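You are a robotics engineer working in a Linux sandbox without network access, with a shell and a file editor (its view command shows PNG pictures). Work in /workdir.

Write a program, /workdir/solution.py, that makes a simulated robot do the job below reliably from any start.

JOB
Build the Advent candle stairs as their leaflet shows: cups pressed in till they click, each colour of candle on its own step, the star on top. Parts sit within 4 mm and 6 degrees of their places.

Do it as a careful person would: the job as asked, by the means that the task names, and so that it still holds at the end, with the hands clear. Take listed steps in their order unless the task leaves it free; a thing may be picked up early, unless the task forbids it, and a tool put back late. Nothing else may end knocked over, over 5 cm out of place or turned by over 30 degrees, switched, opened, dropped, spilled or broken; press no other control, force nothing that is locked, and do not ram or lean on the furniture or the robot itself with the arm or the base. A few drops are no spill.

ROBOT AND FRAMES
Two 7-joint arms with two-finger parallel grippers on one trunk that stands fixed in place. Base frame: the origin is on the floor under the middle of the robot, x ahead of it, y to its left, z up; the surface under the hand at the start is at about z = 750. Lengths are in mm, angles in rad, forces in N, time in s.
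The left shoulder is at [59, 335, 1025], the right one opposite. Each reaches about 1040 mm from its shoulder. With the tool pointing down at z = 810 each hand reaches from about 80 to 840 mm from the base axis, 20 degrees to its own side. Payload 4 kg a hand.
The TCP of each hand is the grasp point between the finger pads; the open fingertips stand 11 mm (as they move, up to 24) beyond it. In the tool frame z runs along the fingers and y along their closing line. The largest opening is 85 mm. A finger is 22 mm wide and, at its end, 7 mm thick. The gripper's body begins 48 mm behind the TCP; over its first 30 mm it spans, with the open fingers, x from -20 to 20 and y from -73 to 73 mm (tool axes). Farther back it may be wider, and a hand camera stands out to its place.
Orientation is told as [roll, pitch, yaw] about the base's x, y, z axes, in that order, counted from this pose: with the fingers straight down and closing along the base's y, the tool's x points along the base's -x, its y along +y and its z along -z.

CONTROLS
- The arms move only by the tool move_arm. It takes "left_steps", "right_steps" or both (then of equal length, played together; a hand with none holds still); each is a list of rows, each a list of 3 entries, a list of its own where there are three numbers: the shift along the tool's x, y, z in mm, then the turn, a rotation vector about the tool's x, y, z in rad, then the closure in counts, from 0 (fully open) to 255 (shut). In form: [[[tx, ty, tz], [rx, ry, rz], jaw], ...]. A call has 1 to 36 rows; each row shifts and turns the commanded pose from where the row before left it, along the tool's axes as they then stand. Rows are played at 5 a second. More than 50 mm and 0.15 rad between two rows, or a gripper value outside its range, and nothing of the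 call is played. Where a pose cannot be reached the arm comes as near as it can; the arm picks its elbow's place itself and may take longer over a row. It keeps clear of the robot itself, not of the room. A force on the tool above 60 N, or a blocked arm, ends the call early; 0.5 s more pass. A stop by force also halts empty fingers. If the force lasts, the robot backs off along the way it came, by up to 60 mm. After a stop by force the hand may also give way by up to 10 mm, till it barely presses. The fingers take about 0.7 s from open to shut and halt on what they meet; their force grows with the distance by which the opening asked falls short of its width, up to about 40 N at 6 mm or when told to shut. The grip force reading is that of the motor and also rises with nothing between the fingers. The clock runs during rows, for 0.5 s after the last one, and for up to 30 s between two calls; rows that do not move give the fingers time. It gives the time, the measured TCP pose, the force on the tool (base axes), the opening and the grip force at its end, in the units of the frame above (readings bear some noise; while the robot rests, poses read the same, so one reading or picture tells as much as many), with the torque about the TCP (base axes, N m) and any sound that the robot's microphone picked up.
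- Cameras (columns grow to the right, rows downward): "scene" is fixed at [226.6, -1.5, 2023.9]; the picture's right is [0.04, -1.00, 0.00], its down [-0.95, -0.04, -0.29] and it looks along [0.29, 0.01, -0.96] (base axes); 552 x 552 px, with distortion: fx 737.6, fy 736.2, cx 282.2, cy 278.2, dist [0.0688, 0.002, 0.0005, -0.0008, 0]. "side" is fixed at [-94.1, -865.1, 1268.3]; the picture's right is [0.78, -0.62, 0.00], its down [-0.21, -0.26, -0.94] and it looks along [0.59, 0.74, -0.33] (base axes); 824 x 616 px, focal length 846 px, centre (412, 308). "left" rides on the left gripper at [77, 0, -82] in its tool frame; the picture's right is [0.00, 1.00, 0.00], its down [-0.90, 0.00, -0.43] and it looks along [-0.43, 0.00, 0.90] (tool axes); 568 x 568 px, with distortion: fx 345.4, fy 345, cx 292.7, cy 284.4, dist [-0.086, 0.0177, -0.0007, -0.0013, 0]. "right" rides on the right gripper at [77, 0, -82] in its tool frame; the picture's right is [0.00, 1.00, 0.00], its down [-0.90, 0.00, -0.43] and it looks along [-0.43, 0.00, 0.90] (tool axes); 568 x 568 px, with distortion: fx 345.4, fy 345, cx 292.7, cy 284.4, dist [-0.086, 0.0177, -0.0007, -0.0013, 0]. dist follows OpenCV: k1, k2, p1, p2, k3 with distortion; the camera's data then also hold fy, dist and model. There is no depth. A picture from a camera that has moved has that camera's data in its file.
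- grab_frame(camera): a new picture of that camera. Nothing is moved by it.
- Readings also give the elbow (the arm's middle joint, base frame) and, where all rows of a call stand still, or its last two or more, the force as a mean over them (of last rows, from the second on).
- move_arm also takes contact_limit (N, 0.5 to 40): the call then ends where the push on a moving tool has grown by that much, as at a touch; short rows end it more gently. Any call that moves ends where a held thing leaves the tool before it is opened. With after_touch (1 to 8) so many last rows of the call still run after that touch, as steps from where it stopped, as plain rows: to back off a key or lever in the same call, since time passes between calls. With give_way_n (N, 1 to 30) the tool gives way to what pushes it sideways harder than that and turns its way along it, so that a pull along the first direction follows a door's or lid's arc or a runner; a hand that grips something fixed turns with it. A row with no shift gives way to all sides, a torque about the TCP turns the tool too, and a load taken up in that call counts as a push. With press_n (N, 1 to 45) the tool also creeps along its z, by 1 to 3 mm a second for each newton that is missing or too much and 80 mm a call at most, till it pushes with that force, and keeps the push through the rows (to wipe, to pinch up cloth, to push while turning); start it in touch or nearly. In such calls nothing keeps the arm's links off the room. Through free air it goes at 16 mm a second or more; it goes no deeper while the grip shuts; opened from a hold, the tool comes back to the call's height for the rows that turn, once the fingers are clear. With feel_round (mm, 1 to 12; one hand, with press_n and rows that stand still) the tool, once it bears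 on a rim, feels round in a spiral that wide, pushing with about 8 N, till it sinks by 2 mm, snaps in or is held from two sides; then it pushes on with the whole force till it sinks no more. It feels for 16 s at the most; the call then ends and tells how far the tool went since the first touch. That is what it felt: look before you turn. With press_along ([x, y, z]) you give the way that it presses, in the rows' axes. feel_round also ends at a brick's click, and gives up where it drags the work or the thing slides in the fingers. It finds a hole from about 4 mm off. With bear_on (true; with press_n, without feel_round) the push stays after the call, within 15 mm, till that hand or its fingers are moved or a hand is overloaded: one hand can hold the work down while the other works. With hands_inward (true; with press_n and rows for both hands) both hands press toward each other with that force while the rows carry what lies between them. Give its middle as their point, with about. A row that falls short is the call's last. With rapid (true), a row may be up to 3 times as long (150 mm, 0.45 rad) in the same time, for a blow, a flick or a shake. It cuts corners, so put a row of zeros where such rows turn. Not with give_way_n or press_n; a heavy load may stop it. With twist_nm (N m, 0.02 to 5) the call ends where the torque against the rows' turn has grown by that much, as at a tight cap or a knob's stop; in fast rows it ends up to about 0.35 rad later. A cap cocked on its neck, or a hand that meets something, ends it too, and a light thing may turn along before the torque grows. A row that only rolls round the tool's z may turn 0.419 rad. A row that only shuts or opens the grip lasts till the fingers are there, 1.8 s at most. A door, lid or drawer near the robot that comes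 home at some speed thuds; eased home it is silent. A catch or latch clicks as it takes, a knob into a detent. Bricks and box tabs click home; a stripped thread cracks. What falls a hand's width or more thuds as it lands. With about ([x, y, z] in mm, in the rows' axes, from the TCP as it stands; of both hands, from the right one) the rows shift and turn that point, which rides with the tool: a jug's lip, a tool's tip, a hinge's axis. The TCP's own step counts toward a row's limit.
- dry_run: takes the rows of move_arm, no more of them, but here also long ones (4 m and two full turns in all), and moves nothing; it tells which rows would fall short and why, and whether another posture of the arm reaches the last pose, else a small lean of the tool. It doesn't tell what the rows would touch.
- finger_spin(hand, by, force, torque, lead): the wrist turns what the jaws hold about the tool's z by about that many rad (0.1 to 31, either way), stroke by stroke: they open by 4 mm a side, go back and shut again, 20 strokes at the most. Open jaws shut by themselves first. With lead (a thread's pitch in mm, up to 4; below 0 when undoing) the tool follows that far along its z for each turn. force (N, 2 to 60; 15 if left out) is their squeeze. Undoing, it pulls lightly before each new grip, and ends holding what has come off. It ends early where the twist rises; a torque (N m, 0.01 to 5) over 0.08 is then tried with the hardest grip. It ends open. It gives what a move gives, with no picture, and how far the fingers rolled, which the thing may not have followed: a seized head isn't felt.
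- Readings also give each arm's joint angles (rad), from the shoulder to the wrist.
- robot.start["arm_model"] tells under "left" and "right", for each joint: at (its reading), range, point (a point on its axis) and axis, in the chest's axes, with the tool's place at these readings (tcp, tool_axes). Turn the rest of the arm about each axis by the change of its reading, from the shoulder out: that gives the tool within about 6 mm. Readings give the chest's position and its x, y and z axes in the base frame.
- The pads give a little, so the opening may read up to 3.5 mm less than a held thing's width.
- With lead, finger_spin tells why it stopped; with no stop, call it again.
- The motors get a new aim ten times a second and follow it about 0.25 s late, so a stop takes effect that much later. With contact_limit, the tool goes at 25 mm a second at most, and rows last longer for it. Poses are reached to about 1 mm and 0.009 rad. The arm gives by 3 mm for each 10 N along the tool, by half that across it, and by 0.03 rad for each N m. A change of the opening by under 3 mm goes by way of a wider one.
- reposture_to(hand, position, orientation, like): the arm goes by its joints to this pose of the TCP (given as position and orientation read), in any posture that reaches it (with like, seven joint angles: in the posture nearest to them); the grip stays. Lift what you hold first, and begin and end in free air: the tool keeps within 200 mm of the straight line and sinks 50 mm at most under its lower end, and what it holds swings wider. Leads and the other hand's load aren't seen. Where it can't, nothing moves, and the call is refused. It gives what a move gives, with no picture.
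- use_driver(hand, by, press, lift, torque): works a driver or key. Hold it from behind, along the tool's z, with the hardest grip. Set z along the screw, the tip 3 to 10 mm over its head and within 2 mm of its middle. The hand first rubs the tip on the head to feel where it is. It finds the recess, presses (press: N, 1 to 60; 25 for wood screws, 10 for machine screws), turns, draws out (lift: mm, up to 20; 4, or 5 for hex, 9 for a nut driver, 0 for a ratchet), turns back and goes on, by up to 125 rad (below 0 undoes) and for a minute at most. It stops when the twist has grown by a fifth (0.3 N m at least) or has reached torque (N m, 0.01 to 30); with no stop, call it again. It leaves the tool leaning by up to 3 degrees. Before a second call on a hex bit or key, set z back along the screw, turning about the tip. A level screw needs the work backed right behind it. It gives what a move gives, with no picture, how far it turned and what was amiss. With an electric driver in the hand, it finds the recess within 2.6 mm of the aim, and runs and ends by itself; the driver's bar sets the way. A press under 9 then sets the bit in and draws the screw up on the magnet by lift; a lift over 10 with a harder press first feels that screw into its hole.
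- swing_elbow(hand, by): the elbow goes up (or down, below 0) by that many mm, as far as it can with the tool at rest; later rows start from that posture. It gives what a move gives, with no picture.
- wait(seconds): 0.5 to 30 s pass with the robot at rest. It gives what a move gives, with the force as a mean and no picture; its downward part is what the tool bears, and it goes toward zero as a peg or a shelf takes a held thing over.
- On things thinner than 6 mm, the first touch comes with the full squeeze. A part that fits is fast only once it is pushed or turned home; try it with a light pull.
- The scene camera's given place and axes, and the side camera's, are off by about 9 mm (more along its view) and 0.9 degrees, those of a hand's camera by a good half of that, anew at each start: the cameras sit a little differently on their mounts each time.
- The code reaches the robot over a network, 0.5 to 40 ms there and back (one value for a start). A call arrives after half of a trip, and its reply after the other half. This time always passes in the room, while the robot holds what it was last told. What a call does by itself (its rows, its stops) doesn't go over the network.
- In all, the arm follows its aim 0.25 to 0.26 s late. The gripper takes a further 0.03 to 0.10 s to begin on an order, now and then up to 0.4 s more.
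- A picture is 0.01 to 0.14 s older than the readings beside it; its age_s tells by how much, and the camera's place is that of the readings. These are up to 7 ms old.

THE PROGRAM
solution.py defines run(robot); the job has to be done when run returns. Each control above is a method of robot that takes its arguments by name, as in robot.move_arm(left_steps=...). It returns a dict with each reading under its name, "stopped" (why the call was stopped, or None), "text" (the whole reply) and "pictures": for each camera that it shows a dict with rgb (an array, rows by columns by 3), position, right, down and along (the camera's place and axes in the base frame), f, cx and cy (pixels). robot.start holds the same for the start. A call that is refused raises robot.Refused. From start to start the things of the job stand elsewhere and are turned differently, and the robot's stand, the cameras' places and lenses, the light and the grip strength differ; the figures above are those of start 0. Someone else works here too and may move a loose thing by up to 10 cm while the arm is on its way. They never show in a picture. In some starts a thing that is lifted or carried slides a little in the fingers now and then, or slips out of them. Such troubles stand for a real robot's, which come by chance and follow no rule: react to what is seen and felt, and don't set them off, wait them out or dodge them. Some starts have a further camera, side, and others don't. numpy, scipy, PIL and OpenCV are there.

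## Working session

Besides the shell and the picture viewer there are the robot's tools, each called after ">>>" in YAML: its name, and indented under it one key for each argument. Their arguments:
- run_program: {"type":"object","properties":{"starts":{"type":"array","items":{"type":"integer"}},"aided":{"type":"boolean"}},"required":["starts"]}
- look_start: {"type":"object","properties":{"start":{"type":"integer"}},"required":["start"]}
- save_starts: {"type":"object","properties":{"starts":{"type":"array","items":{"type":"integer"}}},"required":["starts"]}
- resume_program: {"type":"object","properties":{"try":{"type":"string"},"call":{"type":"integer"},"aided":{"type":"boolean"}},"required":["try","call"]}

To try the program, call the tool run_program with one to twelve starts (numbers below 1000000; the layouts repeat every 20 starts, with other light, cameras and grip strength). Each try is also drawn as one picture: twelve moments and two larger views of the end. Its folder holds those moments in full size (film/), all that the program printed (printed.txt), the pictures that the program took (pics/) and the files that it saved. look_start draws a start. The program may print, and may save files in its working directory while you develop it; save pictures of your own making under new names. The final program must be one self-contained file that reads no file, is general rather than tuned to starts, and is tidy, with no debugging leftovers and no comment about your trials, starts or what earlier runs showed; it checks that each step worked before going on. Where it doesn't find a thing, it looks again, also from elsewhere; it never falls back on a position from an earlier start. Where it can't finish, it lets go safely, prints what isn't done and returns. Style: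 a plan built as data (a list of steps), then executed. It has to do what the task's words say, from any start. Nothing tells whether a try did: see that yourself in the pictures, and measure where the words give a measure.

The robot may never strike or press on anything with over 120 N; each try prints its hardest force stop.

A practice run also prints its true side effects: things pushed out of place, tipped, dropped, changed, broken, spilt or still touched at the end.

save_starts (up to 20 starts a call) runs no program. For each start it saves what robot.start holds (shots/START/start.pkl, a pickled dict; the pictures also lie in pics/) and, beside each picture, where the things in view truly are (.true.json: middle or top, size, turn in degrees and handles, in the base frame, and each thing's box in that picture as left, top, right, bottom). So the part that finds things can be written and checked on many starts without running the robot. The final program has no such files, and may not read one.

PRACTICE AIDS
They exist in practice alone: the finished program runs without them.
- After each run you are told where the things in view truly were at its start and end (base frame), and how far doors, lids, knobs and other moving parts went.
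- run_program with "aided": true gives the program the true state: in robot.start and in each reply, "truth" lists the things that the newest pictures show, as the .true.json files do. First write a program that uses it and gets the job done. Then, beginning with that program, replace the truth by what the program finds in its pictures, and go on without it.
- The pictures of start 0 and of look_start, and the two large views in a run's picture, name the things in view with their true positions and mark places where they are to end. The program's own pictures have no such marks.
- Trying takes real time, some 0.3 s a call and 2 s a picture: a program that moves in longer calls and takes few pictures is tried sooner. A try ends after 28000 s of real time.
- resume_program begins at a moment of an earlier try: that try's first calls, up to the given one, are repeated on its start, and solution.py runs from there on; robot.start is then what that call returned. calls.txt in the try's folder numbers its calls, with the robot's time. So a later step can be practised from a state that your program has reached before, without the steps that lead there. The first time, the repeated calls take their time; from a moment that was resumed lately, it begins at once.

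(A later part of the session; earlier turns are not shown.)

```bash
cd /workdir; cat src/b_view.py src/c_find.py
```

```text
# ---------------------------------------------------------------- pictures and edge fitting

# Colours as paths through (log red/green, log blue/green), counted from the table's colour.
TINTS = {
    "table": [(0.0, 0.03), (0.0, -0.03)],
    "white": [(0.2, 0.2), (0.26, 0.13)],
    "wood": [(0.37, -0.02), (0.55, -0.38), (0.85, -0.7)],
    "gold": [(0.26, -0.15), (0.33, -0.7), (0.5, -1.3), (0.9, -1.5), (1.1, -1.0)],
    "red": [(0.95, -0.15), (1.7, 0.0)],
    "green": [(-0.15, -0.45), (-0.6, -0.45)],
    "blue": [(0.15, 0.6), (-0.1, 1.0)],
}


@lru_cache(maxsize=None)
def tint_table():
    """The nearest tint for each cell of a grid of colours, 50 cells to the unit."""
    cells = np.stack(np.meshgrid(*[np.arange(256) / 50 - 2.56] * 2, indexing="ij"), -1)
    distances = []
    for path in map(np.array, TINTS.values()):
        spots = np.vstack([np.linspace(a, b, 16) for a, b in zip(path, path[1:])])
        distances.append(np.min([np.linalg.norm(cells - spot, axis=2) for spot in spots], 0))
    return np.argmin(distances, 0).astype(np.uint8)


class View:
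    """A picture of a hand camera; the hand's mount is the correction of the camera's given pose."""

    def __init__(self, picture, hand):
        self.hand, self.tool = hand, hand.pose
        self.given = pose(picture["position"], unit([picture["right"], picture["down"], picture["along"]]).T)
        self.gripper = Thing("gripper", self.tool, shape=gripper_in_view(round(hand.opening, 1)))
        self.focal = float(picture["f"]), float(picture.get("fy", picture["f"]))
        self.centre = float(picture["cx"]), float(picture["cy"])
        self.distortion = [float(value) for value in picture.get("dist", np.zeros(5))]
        self.rgb = cv2.GaussianBlur(np.asarray(picture["rgb"], np.float32), (0, 0), 0.7)
        self.size = np.array(self.rgb.shape[1::-1])
        self.tones = np.sqrt(self.rgb + 12)

    def in_tool_frame(self):
        """The same picture for things that ride with the tool."""
        twin = copy.copy(self)
        twin.given, twin.tool, twin.gripper = inverse(self.tool) @ self.given, pose(), self.gripper.at(pose())
        return twin

    @property
    def camera(self):
        return self.given @ self.hand.mount

    @property
    def chroma(self):
        logs = np.log(cv2.GaussianBlur(self.rgb, (0, 0), 0.8) + 4)
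        return logs[..., [0, 2]] - logs[..., [1]]

    def table_chroma(self):
        """The most common colour of the table below the hand."""
        ground = lattice((120, 10), (250, 10), (0, 1)) + [*self.tool[:2, 3], TABLE]
        pixels = self.pixels(ground)
        columns, rows = pixels[self.inside(pixels)].astype(int).T
        colours = self.chroma[rows, columns][self.clear[rows, columns]]
        alike = np.linalg.norm(colours[:, None] - colours, axis=2) < 0.06
        return np.median(colours[alike[alike.sum(1).argmax()]], 0)

    @cached_property
    def tints(self):
        cells = np.clip((self.chroma - self.hand.table_chroma + 2.56) * 50 + 0.5, 0, 255).astype(int)
        return tint_table()[cells[..., 0], cells[..., 1]]

    def tinted(self, *names):
        return np.isin(self.tints, [list(TINTS).index(name) for name in names])

    @cached_property
    def clear(self):
        """The part of the picture that the gripper leaves free."""
        return ~self.covered([self.gripper], 4)

    @cached_property
    def grain(self):
        """The edges' directions as (cos, sin) of the doubled angle, scaled by how firm they are."""
        tones = 2 * self.tones - self.tones.mean(2, keepdims=True)
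        dx, dy = (cv2.Sobel(tones, cv2.CV_32F, *order, scale=0.25) for order in ((1, 0), (0, 1)))
        xx, xy, yy = (dx * dx).sum(2), (dx * dy).sum(2), (dy * dy).sum(2)
        return cv2.GaussianBlur(np.dstack([xx - yy, 2 * xy]) / (xx + yy + 1.0)[..., None], (0, 0), 0.9)

    def project(self, points):
        """Pixels of points that are given in the camera's frame."""
        k1, k2, p1, p2, k3 = self.distortion
        depth = np.maximum(points[..., 2], 5.0)
        x, y = np.clip(points[..., 0] / depth, -2.5, 2.5), np.clip(points[..., 1] / depth, -2.5, 2.5)
        square = x * x + y * y
        radial = 1 + square * (k1 + square * (k2 + square * k3))
        (fx, fy), (cx, cy) = self.focal, self.centre
        return np.stack([cx + fx * (x * radial + 2 * p1 * x * y + p2 * (square + 2 * x * x)),
                         cy + fy * (y * radial + p1 * (square + 2 * y * y) + 2 * p2 * x * y)], -1)

    def pixels(self, points):
        return self.project(apply(inverse(self.camera), points))

    def inside(self, pixels, margin=4):
        return ((pixels >= margin) & (pixels < self.size - margin)).all(-1)

    def shows(self, point):
        pixel = self.pixels(point)
        return self.inside(pixel) and self.clear[int(pixel[1]), int(pixel[0])]

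    def covered(self, things, grown=0):
        """A mask of the things, grown by that many pixels."""
        mask = np.zeros(self.rgb.shape[:2], np.uint8)
        for thing in things:
            for solid in thing.shape.solids:
                pixels = self.pixels(apply(thing.pose, np.vstack([solid, (solid + np.roll(solid, 1, 0)) / 2])))
                cv2.fillConvexPoly(mask, cv2.convexHull(pixels.round().astype(np.int32)), 1)
        if grown:
            mask = cv2.dilate(mask, np.ones((2 * grown + 1, 2 * grown + 1), np.uint8))
        return mask > 0

    def contour(self, thing, others=(), camera=None):
        """The thing's visible edge points in its own frame, with their pixels and normals."""
        camera = self.camera if camera is None else camera
        local = inverse(camera) @ thing.pose
        eye = inverse(local)[:3, 3]
        edges = thing.shape.contour(eye)
        edges = edges[self.inside(self.project(apply(local, edges[:, :3])))]
        edges = edges[~thing.shape.hides(edges[:, :3], eye, -0.2)]
        for other in [self.gripper, *others]:
            relative = inverse(other.pose) @ thing.pose
            if not may_cover(other.shape, thing.shape, relative, eye):
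                continue
            grown = 0.4 if other is self.gripper else -0.2
            edges = edges[~other.shape.hides(apply(relative, edges[:, :3]), apply(relative, eye), grown)]
        pixels = self.project(apply(local, edges[:, :3]))
        along = unit(self.project(apply(local, edges[:, :3] + 0.2 * edges[:, 3:])) - pixels)
        return edges[:, :3], pixels, along[:, ::-1] * [-1, 1]

    def profiles(self, pixels, normals, reach):
        """The colour contrast along each normal, every half pixel from -reach to reach."""
        offsets = np.arange(-2 * reach - 2, 2 * reach + 3) / 2
        spots = pixels[:, None] + offsets[:, None] * normals[:, None]
        along = normals[:, None, ::-1] * [1, -1]
        tones = sum(sample(self.tones, spots + side * along) for side in (-1.2, 0, 1.2)) / 3
        change = tones[:, 4:] - tones[:, :-4]
        grey = change.mean(2, keepdims=True)
        return np.linalg.norm(grey + 2 * (change - grey), axis=2)

    def match(self, pixels, normals, reach):
        """The offset of the most likely edge along each normal, and a weight for it."""
        contrast = self.profiles(pixels, normals, reach)
        offsets = np.arange(-2 * reach + 1, 2 * reach) / 2
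        before, at, after = contrast[:, :-2], contrast[:, 1:-1], contrast[:, 2:]
        merit = np.where((at >= before) & (at > after), firm(at) * np.exp(-(offsets / reach) ** 2), 0)
        rows, best = np.arange(len(pixels)), merit.argmax(1)
        before, at, after = before[rows, best], at[rows, best], after[rows, best]
        fine = 0.25 * (after - before) / np.maximum(2 * at - before - after, 1e-6)
        found = merit[rows, best] > 0
        return np.where(found, offsets[best] + fine, reach), firm(at) * found


def may_cover(front, back, relative, eye):
    """Whether two shapes' bounding spheres overlap as seen from eye, which is in the frame of back."""
    rays = [front.middle - apply(relative, eye), apply(relative, back.middle) - apply(relative, eye)]
    sines = np.array([front.radius, back.radius]) / np.linalg.norm(rays, axis=1)
    return sines.max() >= 1 or angle(*rays) < np.arcsin(sines).sum()


def firm(contrast):
    """How surely a contrast is an edge and not grain, from 0 to 1."""
    return contrast ** 2 / (contrast ** 2 + 0.8 ** 2)


def sample(image, pixels, outside=None):
    border = cv2.BORDER_REPLICATE if outside is None else cv2.BORDER_CONSTANT
    return cv2.remap(image, np.ascontiguousarray(pixels, np.float32), None, cv2.INTER_LINEAR,
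                     borderMode=border, borderValue=outside or 0)


def fit_edges(arrange, spread, reaches):
    """Finds the values for which arrange(values), a list of (view, camera, thing, others), fits best.

    spread is how far each value is expected to be from zero, reaches the search widths in pixels.
    """
    spread = np.asarray(spread, float)
    values = np.zeros(len(spread))
    for reach in reaches:
        arrangement = arrange(values)
        varied = [arrange(values + 1e-3 * step) for step in np.diag(spread)]
        slopes, offsets, weights = [np.zeros((0, len(spread)))], [[]], [[]]
        for index, (view, camera, thing, others) in enumerate(arrangement):
            points, pixels, normals = view.contour(thing, others, camera)
            if len(points) == 0:
                continue
            moved = [view.project(apply(inverse(other[index][1]) @ other[index][2].pose, points)) for other in varied]
            slopes.append(1e3 * ((np.array(moved) - pixels) * normals).sum(2).T)
            offset, weight = view.match(pixels, normals, reach)
            offsets.append(offset)
            weights.append(weight)
        slopes, offsets, weights = np.vstack(slopes), np.concatenate(offsets), np.concatenate(weights)
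        step = np.zeros(len(spread))
        for width in np.geomspace(0.6 * reach, max(0.5, 0.18 * reach), 6):
            trust = weights / (1 + ((offsets - slopes @ step) / width) ** 2) ** 2
            normal = slopes.T @ (slopes * trust[:, None]) + np.eye(len(spread))
            step = np.linalg.solve(normal, slopes.T @ (trust * offsets) - values / spread)
        values = values + step * spread
    return values


def refined(thing, views, others, spread, reaches=(6, 4, 3, 2), axes=np.eye(3)):
    """The thing moved to fit the views; spread holds three shifts and three turns in the given axes."""
    spread = np.asarray(spread, float)
    freedom = np.kron(np.eye(2), axes)[:, spread > 0]
    cameras = [view.camera for view in views]

    def moved(values):
        return thing.at(nudged(thing.pose, freedom @ values, thing.shape.middle))

    def arrange(values):
        trial = moved(values)
        return [(view, camera, trial, others) for view, camera in zip(views, cameras)]

    return moved(fit_edges(arrange, spread[spread > 0], reaches))


def support(thing, views, others=()):
    """The share of the thing's visible edges that the views confirm."""
    confirmed, total = 0.0, 10
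    for view in views:
        points, pixels, normals = view.contour(thing, others)
        if len(points):
            offsets, weights = view.match(pixels, normals, 3)
            confirmed += (weights * np.exp(-(offsets / 1.2) ** 2)).sum()
            total += len(points)
    return confirmed / total


def lattice(*axes):
    """All combinations of values; each axis is given as (largest size, step)."""
    return np.array(list(itertools.product(*[np.arange(-(size // step), size // step + 1) * step for size, step in axes])))


def searched(thing, views, others, frames, shifts, keep=1):
    """The thing at those of the frames, each with its best shift (in its own axes), that suit the views best."""
    results = []
    for frame in frames:
        scores, count = np.zeros(len(shifts)), 20
        for view in views:
            points, _, normals = view.contour(thing.at(frame), others)
            stride = 1 + len(points) // 130
            points, normals = points[::stride], normals[::stride]
            if len(points):
                local = inverse(view.camera) @ frame
                pixels = view.project(np.float32(apply(local, points)) + np.float32(shifts @ local[:3, :3].T)[:, None])
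                doubled = np.c_[normals[:, 0] ** 2 - normals[:, 1] ** 2, 2 * normals[:, 0] * normals[:, 1]]
                scores += stride * (sample(view.grain, pixels, 0).reshape(len(shifts), -1) @ doubled.ravel())
                count += stride * len(points)
        results.append((scores.max() / count, frame @ pose(shifts[scores.argmax()])))
    results.sort(key=lambda result: -result[0])
    return [thing.at(frame) for _, frame in results[:keep]]


def tint_shares(thing, views, others=()):
    """The share of each tint within the thing's visible outline; all zero if it is not in view."""
    counts = np.zeros(len(TINTS))
    for view in views:
        eye = view.camera[:3, 3]
        nearer = [other for other in others if np.linalg.norm(other.middle - eye) < np.linalg.norm(thing.middle - eye)
                  and other.kind in ("cup", "candle", "star")]
        own = cv2.erode(view.covered([thing]).astype(np.uint8), np.ones((3, 3), np.uint8)) > 0
        counts += np.bincount(view.tints[own & view.clear & ~view.covered(nearer)], minlength=len(TINTS))
    return dict(zip(TINTS, counts / (counts.sum() + 30)))


# ---------------------------------------------------------------- finding things

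FIXTURES = {"holder": (240, 64, 48), "star block": (140, 72, 30), "candle block": (170, 60, 30),
            "cup block": (216, 56, 22)}
COLOURS = {"red": "red", "yellow": "gold", "green": "green", "blue": "blue"}
CONVINCING = 0.4
CELL = 4.0
GROUND = np.stack(np.meshgrid(np.arange(120, 940, CELL), np.arange(-720, 720, CELL), indexing="ij"), -1)
FLAT = np.array([1, 1, 0, 0, 0, 0.02])


def ground_maps(views, masks, z):
    """For each view its mask laid out on the ground grid at height z."""
    points = np.dstack([GROUND, np.full(GROUND.shape[:2], z)])
    return np.array([sample(np.asarray(mask, np.float32), view.pixels(points), 0) for view, mask in zip(views, masks)])


def ground_share(views, masks, usable, z):
    """For each cell of the ground grid at height z, the share of the views of it in which the mask is set."""
    both = ground_maps(views, [np.dstack([mask * use, use]) for mask, use in zip(masks, usable)], z).sum(0)
    return both[..., 0] / (both[..., 1] + 0.2)


def table_area(views):
    """For each cell of the ground grid, how far it lies inside the table's edge; zero outside."""
    table = ground_maps(views, [view.tinted("table") & view.clear for view in views], TABLE).max(0) > 0.5
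    table = cv2.morphologyEx(table.astype(np.uint8), cv2.MORPH_OPEN, np.ones((5, 5), np.uint8))
    if table.any():
        cv2.fillConvexPoly(table, cv2.convexHull(cv2.findNonZero(table)), 1)
    return CELL * cv2.distanceTransform(np.pad(table, 1), cv2.DIST_L2, 3)[1:-1, 1:-1]


def footprint(things):
    """The cells of the ground grid that the things stand on."""
    cells = np.c_[GROUND.reshape(-1, 2), np.full(GROUND.size // 2, TABLE + 5)]
    inside = np.zeros(len(cells), bool)
    for thing in things:
        near = np.linalg.norm(cells - thing.middle, axis=1) < thing.shape.radius
        inside[near] |= thing.distance(cells[near]) < 0
    return inside.reshape(GROUND.shape[:2])


def peaks(scores, count, apart):
    """The best cells of a map, at least that many mm apart."""
    scores, found = scores.copy(), []
    while len(found) < count and scores.max() > 0:
        cell = np.unravel_index(scores.argmax(), scores.shape)
        found.append(cell)
        scores[np.linalg.norm(GROUND - GROUND[cell], axis=2) < apart] = 0
    return found


def tracked(thing, views, others, reach, height=0.0):
    """A thing that stands flat, found again within reach of its pose."""
    yaws = lattice((min(reach / 100, 0.13), 0.025))[:, 0]
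    frames = [nudged(thing.pose, np.array([0, 0, 0, 0, 0, yaw])) for yaw in yaws]
    step = np.clip(reach / 8, 1, 2)
    best = searched(thing, views, others, frames, lattice((reach, step), (reach, step), (0, 1)))[0]
    return refined(best, views, others, 2 * FLAT + [0, 0, height, 0, 0, 0], (5, 3, 2))


def find_fixture(kind, views, others, height=0.0):
    """The holder or a block, wherever it stands; None if the views do not show it."""
    length, width, top = FIXTURES[kind]
    masks = [view.tinted("wood") / 2 + ~view.tinted("table") / 2 for view in views]
    wood = ground_share(views, masks, [view.clear for view in views], TABLE + top) * (table_area(views) > 0)
    wood[footprint(others)] = 0
    offsets = lattice((140, CELL), (140, CELL)).reshape(71, 71, 2)
    yaws, scores = np.arange(24) * np.pi / 24, []
    for yaw in yaws:
        outside = (np.abs(offsets @ turn([0, 0, yaw])[:2, :2]) - [length / 2, width / 2]).max(2)
        inner, rim = outside < 0, (outside > 3) & (outside < 16)
        scores.append(cv2.filter2D(wood, -1, np.float32(inner / inner.sum() - rim / rim.sum())))
    best, merit = None, 0.42
    for cell in peaks(np.max(scores, 0) - 0.25, 8, 50):
        yaw = yaws[np.argmax([score[cell] for score in scores])]
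        for flip in (0, np.pi) if kind in ("holder", "star block") else (0,):
            trial = tracked(Thing(kind, upright(*GROUND[cell], yaw + flip)), views, others, 30, height)
            trial_merit = support(trial, views, others)
            if trial_merit > merit:
                best, merit = trial, trial_merit
        if merit > 0.62:
            break
    return best


def find_leaflets(views):
    """The leaflets, from the straight near edges of the large white areas."""
    white = ground_share(views, [view.tinted("white") for view in views], [view.clear for view in views], TABLE)
    pieces = cv2.connectedComponentsWithStats((white > 0.45).astype(np.uint8))
    large = np.isin(pieces[1], 1 + np.flatnonzero(pieces[2][1:, cv2.CC_STAT_AREA] > 300))
    large &= (GROUND[..., 0] > 400) & (GROUND[..., 0] < 860)
    columns = np.flatnonzero(large.any(0))
    edge, leaflets = GROUND[large.argmax(0)[columns], columns], []
    while len(edge) > 20 and len(leaflets) < 4:
        lines = [(a, unit(b - a)) for a, b in zip(edge[::2], edge[16::2]) if abs(b[0] - a[0]) < 0.6 * (b[1] - a[1])]
        fits = [(np.abs((edge - a) @ [along[1], -along[0]]) < 4) & (np.abs((edge - a) @ along) < 300) for a, along in lines]
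        on = max(fits, key=np.sum, default=np.zeros(len(edge), bool))
        if on.sum() < 20:
            break
        slope, offset = np.polyfit(edge[on, 1], edge[on, 0], 1)
        y = np.median(edge[on, 1])
        leaflet = Thing("leaflet", upright(offset + slope * y, y, np.arctan2(-1, -slope)))
        frames = [nudged(leaflet.pose, np.r_[leaflet.pose[:3, 0] * slide, 0, 0, yaw])
                  for slide in np.arange(-160, 161, 40) for yaw in (-0.015, 0, 0.015)]
        leaflet = refined(searched(leaflet, views, [], frames, lattice((20, 2), (6, 2), (0, 1)))[0], views, [], 3 * FLAT)
        if support(leaflet, views) > 0.3:
            leaflets.append(leaflet)
            on |= np.abs(apply(inverse(leaflet.pose), np.c_[edge, 0 * edge[:, 0]])[:, 0]) < 230
        edge = edge[~on]
    return leaflets


def find_clutter(views, known):
    """Low obstacles for whatever else stands on the table."""
    usable = [view.clear & ~view.covered(known, 3) for view in views]
    other = ground_share(views, [~view.tinted("table") for view in views], usable, TABLE + 10) > 0.8
    other &= table_area(views) > 15
    count, pieces = cv2.connectedComponents(cv2.morphologyEx(other.astype(np.uint8), cv2.MORPH_OPEN, np.ones((4, 4))))
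    clutter = []
    for piece in range(1, count):
        cells = GROUND[pieces == piece]
        for strip in np.array_split(cells, 1 + len(cells) // 300):
            corners = (cv2.convexHull(np.float32(strip))[:, 0] + lattice((2, 2), (2, 2))[:, None]).reshape(-1, 2)
            solid = np.vstack([np.c_[corners, np.full(len(corners), z)] for z in (TABLE, TABLE + 60)])
            clutter.append(Thing("clutter", pose(), shape=Shape([solid[ConvexHull(solid).vertices]])))
    return clutter


def tints_of(part):
    """The tints in which a part shows; brass also mirrors the white of the lamps."""
    return {"cup": ("gold", "white"), "star": ("white",)}.get(part.kind) or (COLOURS[part.colour],)


def evidence(part, views, others):
    """How well edges and colours bear out a part at its pose, from 0 to 1."""
    shares = tint_shares(part, views, others)
    own = sum(shares[tint] for tint in tints_of(part)) / (0.12 if part.kind == "star" else 0.3)
    return min(1.0, own) * np.clip(1.3 - 3 * shares["table"], 0, 1) * support(part, views, others)


def likelihood(part, views, others):
    """The evidence for a loose part, less if it is one patch of a larger thing or rests in an unusual way."""
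    surface = apply(part.pose, part_skin(part.kind))
    if not part.seat and any(other.distance(surface).min() < -3 for other in others):
        return 0.0
    strange, total = 0, 20
    for view in views:
        rim = view.covered([part], 7) & view.clear & ~view.covered([part, *others], 3)
        strange, total = strange + (rim & ~view.tinted("table")).sum(), total + rim.sum()
    return evidence(part, views, others) * (1 - 0.6 * strange / total) * (1 - 0.05 * part.tilt)


def find_seated(socket, fixture, views, others):
    """The part that stands in a socket, or None."""
    part = Thing(socket.kind, seated_pose(socket, fixture), seat=socket)
    if socket.kind == "candle":
        shares = tint_shares(part, views, others)
        part.colour = max(COLOURS, key=lambda colour: shares[COLOURS[colour]])
    part = refined(part, views, others, [0.5, 0.5, 0.5, 0.015, 0.015, 0], (3, 2))
    return part if evidence(part, views, others) > CONVINCING else None


def colour_spots(part, views, known, area, count):
    """Places in the area where the views agree on something of the part's colour that no known thing explains."""
    masks, usable = [], []
    for view in views:
        alike = [thing for thing in known if thing.kind not in FIXTURES]
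        mask = view.tinted(*tints_of(part))
        if part.kind == "cup":
            mask = mask | (view.tinted("wood") & ~view.covered(known, 2))
        masks.append(mask)
        usable.append(view.clear & ~view.covered(alike, 2))
    heights = TABLE + np.arange(10, 110, 14)
    shares = np.array([ground_share(views, masks, usable, z) for z in heights]) ** 2
    shares = np.array([cv2.blur(share, (5, 5)) - 0.7 * cv2.blur(share, (21, 21)) for share in shares])
    shares *= np.linspace(1, 0.7, len(heights))[:, None, None] * area
    return [np.r_[GROUND[cell], heights[shares[(slice(None), *cell)].argmax()]]
            for cell in peaks(shares.max(0) - 0.06, count, 34)]


RESTING_TILTS = {"cup": (0, 0.82, 1.87, np.pi), "candle": (0, np.pi / 2), "star": (np.pi / 2,)}


def resting(kind, tilt, azimuth, x, y, floor=TABLE):
    """The pose of a part that rests with that tilt, its middle over (x, y)."""
    axes = turn([0, 0, azimuth]) @ turn([0, tilt, 0])
    if kind == "star":
        axes = axes @ turn([0, 0, np.pi / 2])
    shape = SHAPES[kind]
    place = np.array([x, y, 0]) - axes @ shape.middle
    place[2] = floor - (np.vstack(shape.solids) @ axes[2]).min()
    return pose(place, axes)


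def find_resting(part, spot, views, known):
    """The part near the spot, in the best of the ways in which it can rest on a level surface."""
    column = np.c_[np.tile(spot[:2], (50, 1)), TABLE + 2 * np.arange(50)]
    floors = {TABLE} | {float(column[thing.distance(column) < 0.1, 2].max(initial=TABLE))
                        for thing in known if thing.kind in FIXTURES}
    count, along = {"cup": (16, 8), "candle": (64, 40), "star": (40, 22)}[part.kind]
    nearest = sorted((view for view in views if view.shows(spot)), key=lambda view: np.linalg.norm(view.tool[:3, 3] - spot))
    trials = []
    for floor, tilt in itertools.product(floors, RESTING_TILTS[part.kind]):
        azimuths = np.arange(count if np.sin(tilt) > 0.1 else 1) * 2 * np.pi / count
        frames = [resting(part.kind, tilt, azimuth, *spot[:2], floor) for azimuth in azimuths]
        shifts = lattice((along, 2), (8, 2), (0, 1)) @ frames[0][:3, :3]
        for trial in searched(part, nearest[:3], known, frames, shifts, keep=3):
            trials.append(refined(trial, views, known, [2, 2, 0, 0, 0, 0.15 * np.sin(tilt)], (4, 3, 2)))
    return max(trials, key=lambda trial: likelihood(trial, views, known))


def find_leaning(part, spot, views, known):
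    """The part near the spot in any attitude; this needs close views from several sides."""
    frames = []
    for tilt in np.arange(0, 2.4, 0.26):
        count = 1 + int(22 * np.sin(tilt))
        rolls = (-0.6, 0, 0.6, np.pi / 2) if part.kind == "star" else (0,)
        for azimuth, roll in itertools.product(np.arange(count) * 2 * np.pi / count, rolls):
            axes = resting(part.kind, tilt, azimuth, 0, 0)[:3, :3] @ turn([0, 0, roll])
            frames.append(pose(spot - axes @ part.shape.middle, axes))
    size, step = (8, 2.6) if part.kind == "cup" else (16, 4)
    trials = searched(part, views, known, frames, lattice(*[(size, step)] * 3), keep=10)
    trials = [refined(trial, views, known, [5, 5, 5, 0.2, 0.2, 0.2], (12, 8, 6, 4, 3, 2)) for trial in trials]
    return max(trials, key=lambda trial: likelihood(trial, views, known))


def calibrate(views, fixtures, parts, seen=None):
    """Corrects the camera mounts and the fixtures' poses so that all views agree.

    seen, if given, holds the first fixture as each view shows it alone and guides the first step.
    """
    hands = list(dict.fromkeys(view.hand for view in views))
    spread = np.r_[np.tile([5, 5, 5, 0.01, 0.01, 0.01], len(hands)), np.tile([6, 6, 0.04], len(fixtures))]

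    def unpack(values):
        mounts = values[:6 * len(hands)].reshape(-1, 6)
        moves = values[6 * len(hands):].reshape(-1, 3)
        return ({hand: hand.mount @ pose(m[:3], turn(m[3:])) for hand, m in zip(hands, mounts)},
                [f.at(nudged(f.pose, np.r_[m[:2], 0, 0, 0, m[2]])) for f, m in zip(fixtures, moves)])

    def arrange(values):
        mounts, moved = unpack(values)
        return [(view, view.given @ mounts[view.hand], thing, [other for other in moved if other is not thing] + parts)
                for view in views for thing in moved]

    def disagreement(values):
        mounts, moved = unpack(values * spread)
        corners = np.vstack([rectangle(x, 48, 64, z) for x, z in STEPS])
        return np.concatenate([values] + [
            (view.project(apply(inverse(view.given @ mounts[view.hand]) @ moved[0].pose, corners))
             - view.pixels(apply(alone.pose, corners))).ravel() for view, alone in zip(views, seen)])

    if seen:
        values = least_squares(disagreement, np.zeros(len(spread)), loss="soft_l1", f_scale=2).x * spread
    else:
        values = fit_edges(arrange, spread, (6, 4, 3, 2, 2))
    mounts, moved = unpack(values)
    for hand in hands:
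        hand.mount = mounts[hand]
    return moved
```

```bash
cd /workdir; cat src/d_scene.py src/e_arm.py src/f_plan.py
```

```text
# ---------------------------------------------------------------- what stands where

class Trouble(Exception):
    """Something is not as expected, so the table has to be looked over again."""


class Scene:
    """The holder, the blocks, the parts and the obstacles, as they were last seen."""

    def __init__(self):
        self.fixtures, self.parts, self.leaflets, self.clutter = {}, [], [], []
        self.clicked, self.refuted = set(), []
        self.area, self.background = None, footprint([])

    def known(self, but=None):
        return [thing for thing in [*self.fixtures.values(), *self.parts, *self.leaflets] if thing is not but]

    def part_in(self, socket):
        return next((part for part in self.parts if part.seat == socket), None)

    def seat(self, socket):
        return seated_pose(socket, self.fixtures[socket.fixture])

    def free_sockets(self, kind):
        return [socket for socket in SOCKETS if socket.kind == kind and socket.fixture != "holder"
                and socket.fixture in self.fixtures and not self.part_in(socket)]

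    @property
    def level(self):
        """The height above which only the leaflets are in the way."""
        tops = [apply(thing.pose, np.vstack(thing.shape.solids))[:, 2].max()
                for thing in [*self.fixtures.values(), *self.parts]]
        return max([TABLE + 108, *tops]) + 25

    def crowding(self, points, but=None):
        """A cost that grows as the points come close to things; infinite if they touch one."""
        cost = 0.0 if points[:, 2].min() > TABLE + 0.5 else np.inf
        for thing in self.known(but) + self.clutter:
            near = points[np.linalg.norm(points - thing.middle, axis=1) < thing.shape.radius + 25]
            if len(near):
                gap = thing.distance(near).min() - {"leaflet": 8, "clutter": 2}.get(thing.kind, 0)
                cost += np.inf if gap < 0.5 else max(0.0, 12 / (gap + 0.5) - 0.7)
        return cost

    def follow(self, kind, views, others=()):
        """Finds a fixture again, near its last pose or else anywhere; its parts go with it."""
        before = self.fixtures.get(kind)
        fixture = before and tracked(before, views, [*self.known(before), *others], 8)
        if not fixture or support(fixture, views, [*self.known(before), *others]) < 0.42:
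            fixture = find_fixture(kind, views, [other for other in self.fixtures.values() if other is not before])
        if not fixture:
            return False
        self.fixtures[kind] = fixture
        for part in self.parts:
            if part.seat and part.seat.fixture == kind:
                part.pose = fixture.pose @ inverse(before.pose) @ part.pose
        return True

    def seated_parts(self, fixture, views):
        found = []
        for socket in SOCKETS:
            if socket in self.clicked and socket.fixture == fixture.kind:
                found.append(Thing(socket.kind, seated_pose(socket, fixture), seat=socket))
            elif socket.fixture == fixture.kind:
                part = find_seated(socket, fixture, views, self.known(self.fixtures[fixture.kind]) + [fixture] + found)
                found += [part] if part else []
        return found

    def credit(self, part, views):
        """The likelihood of a loose part, less for each time that a close look found none there."""
        doubts = sum(np.linalg.norm(place - part.middle) < 15 for place in self.refuted)
        return likelihood(part, views, self.known(part)) - 0.1 * doubts

    def spots(self, wanted, views, count):
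        """Likely places of a loose part: on the table, within reach, and not on the other things there."""
        area = (self.area > 5) & (GROUND[..., 0] < 800) & (np.abs(GROUND[..., 1]) < 660) & ~self.background
        return colour_spots(wanted, views, self.known(), area, count)

    def add_loose(self, wanted, count, views):
        """Adds up to that many parts of one sort that lie or stand outside the sockets."""
        trials = [find_resting(wanted, spot, views, self.known()) for spot in self.spots(wanted, views, count + 3)]
        for part in sorted(trials, key=lambda part: -self.credit(part, views)):
            if count and self.credit(part, views) > CONVINCING:
                self.parts.append(part)
                count -= 1

    def read(self, views, held):
        """Takes everything anew from views of the whole table; held lists the parts in the hands."""
        self.parts, self.area = [], table_area(views)
        for kind in FIXTURES:
            if not self.follow(kind, views):
                self.fixtures.pop(kind, None)
        self.leaflets = self.leaflets or find_leaflets(views)
        for kind, fixture in list(self.fixtures.items()):
            ways = [fixture] + [fixture.at(fixture.pose @ upright(0, 0, np.pi, 0))] * (kind == "star block")
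            self.fixtures[kind], seated = max(((way, self.seated_parts(way, views)) for way in ways),
                                              key=lambda pair: len(pair[1]))
            self.parts += seated
        for (kind, colour), needed in Counter(step[:2] for step in PLAN).items():
            missing = needed - sum((part.kind, part.colour) == (kind, colour) for part in self.parts + held)
            if missing > 0:
                self.add_loose(Thing(kind, pose(), colour), missing, views)
        self.clutter = find_clutter(views, self.known())
        if len(self.parts + held) == len(PLAN):
            self.background = cv2.dilate(np.uint8(footprint(self.clutter)), np.ones((5, 5), np.uint8)) > 0


# ---------------------------------------------------------------- the arms

DOWN = np.diag([-1.0, 1.0, -1.0])
ELBOW_UP = [-0.5, 0.4, -1.2, 1.5, 0.4, 1.6, 2.4]
JAW_COUNTS = {0.4: 255, 9.0: 230, 25.1: 180, 45.2: 120, 65.0: 60, 85.3: 0}
WIDE = 85.0


def tool_pose(x, y, z, yaw):
    return upright(x, y, yaw, z) @ pose(axes=DOWN)


def lean_and_yaw(tool):
    """The tool's orientation as a yaw with the fingers down, followed by a lean (a rotation vector)."""
    lean = swing(-UP, tool[:3, 2])
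    return lean, yaw_of(turn(-lean) @ tool[:3, :3] @ DOWN)


def rows_along(start, path, jaw, stride, sweep):
    """The rows that lead through the poses of a path, each within stride mm and sweep rad."""
    rows = []
    for goal in path:
        shift, spin = goal[:3, 3] - start[:3, 3], turn_vector(start[:3, :3].T @ goal[:3, :3])
        count = 1 + int(max(np.linalg.norm(shift) / stride, np.linalg.norm(spin) / sweep))
        for index in range(count):
            axes = start[:3, :3] @ turn(spin * index / count)
            rows.append([(axes.T @ shift / count).tolist(), (spin / count).tolist(), jaw])
        start = goal
    return rows


class Hand:
    """An arm with its gripper and camera; load is the part that it holds, posed in the tool frame."""

    def __init__(self, robot, name, readings):
        self.robot, self.name, self.readings = robot, name, readings
        self.side = 1 if name == "left" else -1
        model = readings["arm_model"][name]
        chest = pose(readings["chest position"], np.transpose(readings["chest axes"]))
        joints = apply(chest, [*model["point"][1::2], model["tcp"]])
        self.shoulder = joints[0]
        self.upper_arm, self.forearm, self.length = np.linalg.norm(np.diff(joints, axis=0), axis=1)
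        self.mount, self.table_chroma = pose(), None
        self.jaw, self.load, self.grip, self.heard_click = 0, None, None, False

    @property
    def pose(self):
        axes = Rotation.from_euler("xyz", self.readings[self.name + "_orientation"]).as_matrix()
        return pose(self.readings[self.name + "_position"], axes @ DOWN)

    @property
    def opening(self):
        return self.readings[self.name + "_gripper_width"]

    @property
    def held(self):
        """The load where it is now, in a list that is empty if there is none."""
        return [self.load.at(self.pose @ self.load.pose)] if self.load else []

    def station(self, x, y, z, yaw):
        """A pose with the fingers down, given for the left hand and mirrored for the right."""
        return tool_pose(x, self.side * y, z, self.side * yaw)

    def wrist(self, tool):
        """The arm's stretch, the wrist's bend and its roll (0 to 2 pi) at a tool pose, with the elbow up."""
        span = tool[:3, 3] - self.length * tool[:3, 2] - self.shoulder
        stretch, along = np.linalg.norm(span), unit(span)
        back = (stretch ** 2 + self.forearm ** 2 - self.upper_arm ** 2) / (2 * stretch)
        rise = turn(-0.3 * self.side * along) @ unit(UP - along * along[2])
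        elbow = tool[:3, :3].T @ (np.sqrt(max(self.forearm ** 2 - back ** 2, 0)) * rise - back * along)
        return stretch, angle(elbow, -UP), np.arctan2(elbow[1], elbow[0]) % (2 * np.pi)

    def strain(self, tool):
        """A cost that grows towards the arm's limits; infinite beyond them."""
        stretch, bend, roll = self.wrist(tool)
        margins = np.array([(self.upper_arm + self.forearm - 12 - stretch) / 70, (stretch - 265) / 70,
                            (bend - 0.25) / 0.4, (2.0 - bend) / 0.2, (np.pi - 0.25 - abs(roll - np.pi)) / 0.4])
        return np.inf if margins.min() < 0 else 3 * (np.maximum(1 - margins, 0) ** 2).sum() + stretch / 300

    def winding(self, tool):
        """The tool's yaw, counted so that turning from one such yaw to another keeps off the wrist's stop."""
        roll = self.wrist(tool)[2]
        if np.allclose(tool, self.pose):
            roll = np.pi - self.side * self.readings[self.name + "_joint angles"][6]
        span = tool[:3, 3] - self.length * tool[:3, 2] - self.shoulder
        about = np.arctan2(span[1], span[0]) + roll
        return about + wrapped(lean_and_yaw(tool)[1] - about)

    def reaches(self, path):
        rows = rows_along(self.pose, path, self.jaw, 400, 1.0)[:36]
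        return "every row is in reach" in self.robot.dry_run(**{self.name + "_steps": rows})["text"]

    def note(self, reply):
        self.readings.update(reply)
        self.heard_click |= any(line.startswith("heard") and ("snap" in line or "click" in line)
                                for line in reply["text"].splitlines())
        if self.load and self.opening < self.grip.width - 5:
            kind, self.load = self.load.kind, None
            raise Trouble(f"the {kind} has slipped out of the {self.name} hand")

    def play(self, rows, **options):
        """Plays rows in as many calls as they need; tells whether they were stopped."""
        for first in range(0, len(rows), 36):
            self.note(self.robot.move_arm(**{self.name + "_steps": rows[first:first + 36]}, **options))
            if self.readings["stopped"]:
                return True
        return False

    def rest(self, count):
        return [[[0, 0, 0], [0, 0, 0], self.jaw]] * count

    def move(self, path, stride=45):
        """Follows a path through free air and comes to rest."""
        rows = rows_along(self.pose, path, self.jaw, stride, 0.14) + self.rest(4 if stride > 20 else 1)
        if self.play(rows) or np.linalg.norm((self.pose - path[-1])[:3, 3]) > 12:
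            raise Trouble(f"the {self.name} hand did not get where it was sent")

    def feel(self, goal, force, stride):
        """Moves to the goal unless it meets that force, and ends without pressing; tells whether it met it."""
        met = self.play(rows_along(self.pose, [goal], self.jaw, stride, 0.05) + self.rest(1), contact_limit=force)
        if not met and self.pose[2, 3] > goal[2, 3] + 3:
            self.play(rows_along(goal, [shifted(goal, (self.pose - goal)[2, 3] * UP)], self.jaw, 5, 0.05))
        return met

    def settle(self, goal, point):
        """Corrects a pose that is nearly reached, above all at one point of the tool."""
        self.move([goal], 10)
        for _ in range(3):
            error = apply(goal, point) - apply(self.pose, point)
            if np.linalg.norm(error * [1, 1, 0.5]) < 0.6:
                break
            self.move([shifted(self.pose, 0.6 * error)], 10)

    def set_opening(self, opening):
        self.jaw = round(np.interp(opening, list(JAW_COUNTS), list(JAW_COUNTS.values())))

    def work_fingers(self, opening):
        self.set_opening(opening)
        self.play(self.rest(4))

    def straighten(self, goal):
        """Goes to a high pose by the joints, into the posture that the planning assumes."""
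        orientation = Rotation.from_matrix(goal[:3, :3] @ DOWN).as_euler("xyz")
        self.note(self.robot.reposture_to(hand=self.name, position=goal[:3, 3].tolist(),
                                          orientation=orientation.tolist(), like=ELBOW_UP))

    def look(self):
        view = View(self.robot.grab_frame(camera=self.name)["pictures"][self.name], self)
        if self.table_chroma is None:
            self.table_chroma = view.table_chroma()
        return view


# ---------------------------------------------------------------- planning a move of a part

# A way to hold a part: the pads meet its axis at height, depth behind their tips; the tool is
# rolled about that axis and leans about its closing line.
Grip = namedtuple("Grip", "width opening height depth roll lean cost")
# Where a part is to go: its pose there, the socket if there is one, and how the part is turned in it.
Goal = namedtuple("Goal", "pose socket turn")
Transfer = namedtuple("Transfer", "cost hand grip stance hold goal")


def grips(kind, rough):
    """The ways to hold a part; rough ones serve only to turn it over."""
    for lean in np.radians(np.arange(-90, 91, 7.5)):
        cost = 4 * lean ** 2 + 2 * max(0.0, lean - 0.3)
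        if kind == "cup":
            yield Grip(26, 44, 17.4 + 8 * np.cos(lean) + 11 * abs(np.sin(lean)), 8, 0, lean, cost)
            if rough and abs(lean) < 0.9:
                yield Grip(38, 54, 15.4, 8, 0, np.pi + lean, cost + 6)
        elif kind == "candle":
            for height, opening in itertools.product((70, 55, 40) if abs(lean) > 0.8 else (70,), (36, 27)):
                yield Grip(20, opening, height, 18, 0, lean, cost + (70 - height) / 10 + (36 - opening) / 5)
        else:
            yield Grip(12, 30, 68, 18, 0, lean, cost)
            yield Grip(57, 70, 67.3, 10, np.pi / 2, lean, cost + 5)


def stances(part):
    """The poses that describe a part equally well; a round part that is tilted gets a level y axis."""
    frame, count = part.pose, 2
    if part.kind != "star" and np.sin(part.tilt) < 0.1:
        count = 24
    elif part.kind != "star":
        across = unit(np.cross(UP, frame[:3, 2]))
        frame = pose(frame[:3, 3], np.c_[np.cross(across, frame[:3, 2]), across, frame[:3, 2]])
    return [frame @ upright(0, 0, 2 * np.pi * index / count, 0) for index in range(count)]


def grasp_pose(kind, stance, grip):
    """The tool's pose for a grip, raised so that the fingertips stay above what the part rests on."""
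    tip = fingertip(grip.width)
    axes = turn([0, 0, grip.roll]) @ turn([0, grip.lean, 0]) @ DOWN
    tool = stance @ pose((0, 0, grip.height), axes) @ pose((0, 0, grip.depth - tip))
    floor = apply(stance, np.vstack(SHAPES[kind].solids))[:, 2].min()
    lowest = apply(tool, box((-11, 11), (-grip.width / 2, grip.width / 2), (tip,)))[:, 2].min()
    return shifted(tool, UP * max(0.0, floor + 1.5 - lowest))


def socket_goals(scene, sockets):
    return [Goal(scene.seat(socket) @ upright(0, 0, yaw, 0), socket, yaw) for socket in sockets
            for yaw in np.linspace(0, 2 * np.pi, 2 if socket.kind == "star" else 24, endpoint=False)]


def table_goals(scene, part, tilt):
    """A part's poses with that tilt at the two roomiest places of the table in front of the robot."""
    usable = (scene.area > 70) & (np.abs(GROUND[..., 0] - 420) < 130) & (np.abs(GROUND[..., 1]) < 380)
    places = GROUND[::5, ::5][usable[::5, ::5]]
    places = np.c_[places, np.full(len(places), TABLE + 10)]
    room = np.min([thing.distance(places) for thing in scene.known(part) + scene.clutter], 0)
    merit = np.minimum(room, 110) - 0.1 * np.linalg.norm(places - part.middle, axis=1)
    first = places[merit.argmax()]
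    second = places[np.where(np.linalg.norm(places - first, axis=1) > 120, merit, -np.inf).argmax()]
    return [Goal(resting(part.kind, tilt, azimuth, x, y) @ upright(0, 0, roll, 0), None, 0)
            for x, y, _ in (first, second) for azimuth in np.arange(12) * np.pi / 6 for roll in (0, np.pi)]


def body(opening, load=None):
    """Points on the hand and on its load, in the tool frame."""
    points = hand_skin(round(opening))
    return np.vstack([points, apply(load.pose, part_skin(load.kind))]) if load else points


def raised(scene, tool, points):
    """The tool's pose, lifted until the points that ride with it pass over everything but the leaflets."""
    return shifted(tool, UP * max(0.0, scene.level - apply(tool, points)[:, 2].min()))


def route(scene, hand, start, goal, points):
    """The poses of a way that goes straight up, then across, and ends raised above the goal."""
    def gap(tool):
        return min([leaflet.distance(apply(tool, points)).min() for leaflet in scene.leaflets], default=np.inf)

    first, last = raised(scene, start, points), raised(scene, goal, points)
    ends = [np.r_[tool[:3, 3], lean_and_yaw(tool)[0], hand.winding(at)] for tool, at in ((first, start), (last, last))]
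    change = ends[1] - ends[0]
    count = 1 + int(max(np.linalg.norm(change[:3]) / 90, np.linalg.norm(change[3:]) / 0.4))
    wanted = min(30, gap(first), gap(last))
    path = [first]
    for values in np.linspace(*ends, count + 1)[1:-1]:
        tool = raised(scene, pose(values[:3], turn(values[3:6]) @ turn(values[6] * UP) @ DOWN), points)
        while gap(tool) < wanted and tool[0, 3] > 300:
            tool = shifted(tool, [-10, 0, 0])
        path.append(tool)
    return path + [last]


class Planner:
    """Chooses the hand, the grip and the turn at either end of a part's move."""

    def __init__(self, scene, hands, part):
        self.scene, self.hands, self.part = scene, hands, part
        self.crowdings = {}

    def cost_at(self, hand, tool, openings, load):
        """The cost of coming down to a pose with a load, or of lifting it from there."""
        cost = 4 * angle(tool[:3, 2], -UP) ** 2 + hand.strain(tool)
        if cost < np.inf:
            cost += hand.strain(raised(self.scene, tool, body(openings[0], load)))
        if cost < np.inf:
            key = (openings, tool.round(2).tobytes())
            if key not in self.crowdings:
                self.crowdings[key] = self.scene.crowding(apply(tool, hand_skin(*openings)), self.part)
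            cost += self.crowdings[key]
        return cost

    def placings(self, hand, grip, hold, goals):
        """The goals that the hand can serve, as (cost, goal, the tool's winding), the best first."""
        options = []
        for goal in goals:
            tool = goal.pose @ inverse(hold)
            cost = self.cost_at(hand, tool, (grip.width, grip.width + 10), self.part.at(hold))
            if cost < np.inf:
                options.append((cost, goal, hand.winding(tool)))
        return sorted(options, key=lambda option: option[0])

    def transfers(self, goals):
        """Ways to pick the part up and bring it to one of the goals, the best first."""
        found, kind = [], self.part.kind
        for grip in sorted(grips(kind, goals[0].socket is None), key=lambda grip: grip.cost):
            if len(found) > 10 and grip.cost + 5 > found[10].cost:
                break
            for hand in self.hands:
                placings = {}
                for stance in stances(self.part):
                    tool = grasp_pose(kind, stance, grip)
                    hold = inverse(tool) @ stance
                    cost = grip.cost + self.cost_at(hand, tool, (grip.width, grip.opening), self.part.at(hold))
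                    key = (hold.round(1) + 0).tobytes()
                    if cost < np.inf and key not in placings:
                        placings[key] = self.placings(hand, grip, hold, goals)
                    if cost < np.inf and placings[key]:
                        winding = hand.winding(tool)
                        extra, goal = min(((other + 0.3 * abs(there - winding), goal) for other, goal, there in placings[key]),
                                          key=lambda option: option[0])
                        found.append(Transfer(cost + extra, hand, grip, stance, hold, goal))
            found.sort(key=lambda transfer: transfer.cost)
        return found

    def path(self, transfer):
        """The whole way of a transfer, from where the hand is."""
        hand, grip = transfer.hand, transfer.grip
        pick, place = (frame @ inverse(transfer.hold) for frame in (transfer.stance, transfer.goal.pose))
        return [*route(self.scene, hand, hand.pose, pick, body(grip.opening)), pick,
                *route(self.scene, hand, pick, place, body(grip.width, self.part.at(transfer.hold))), place]
```

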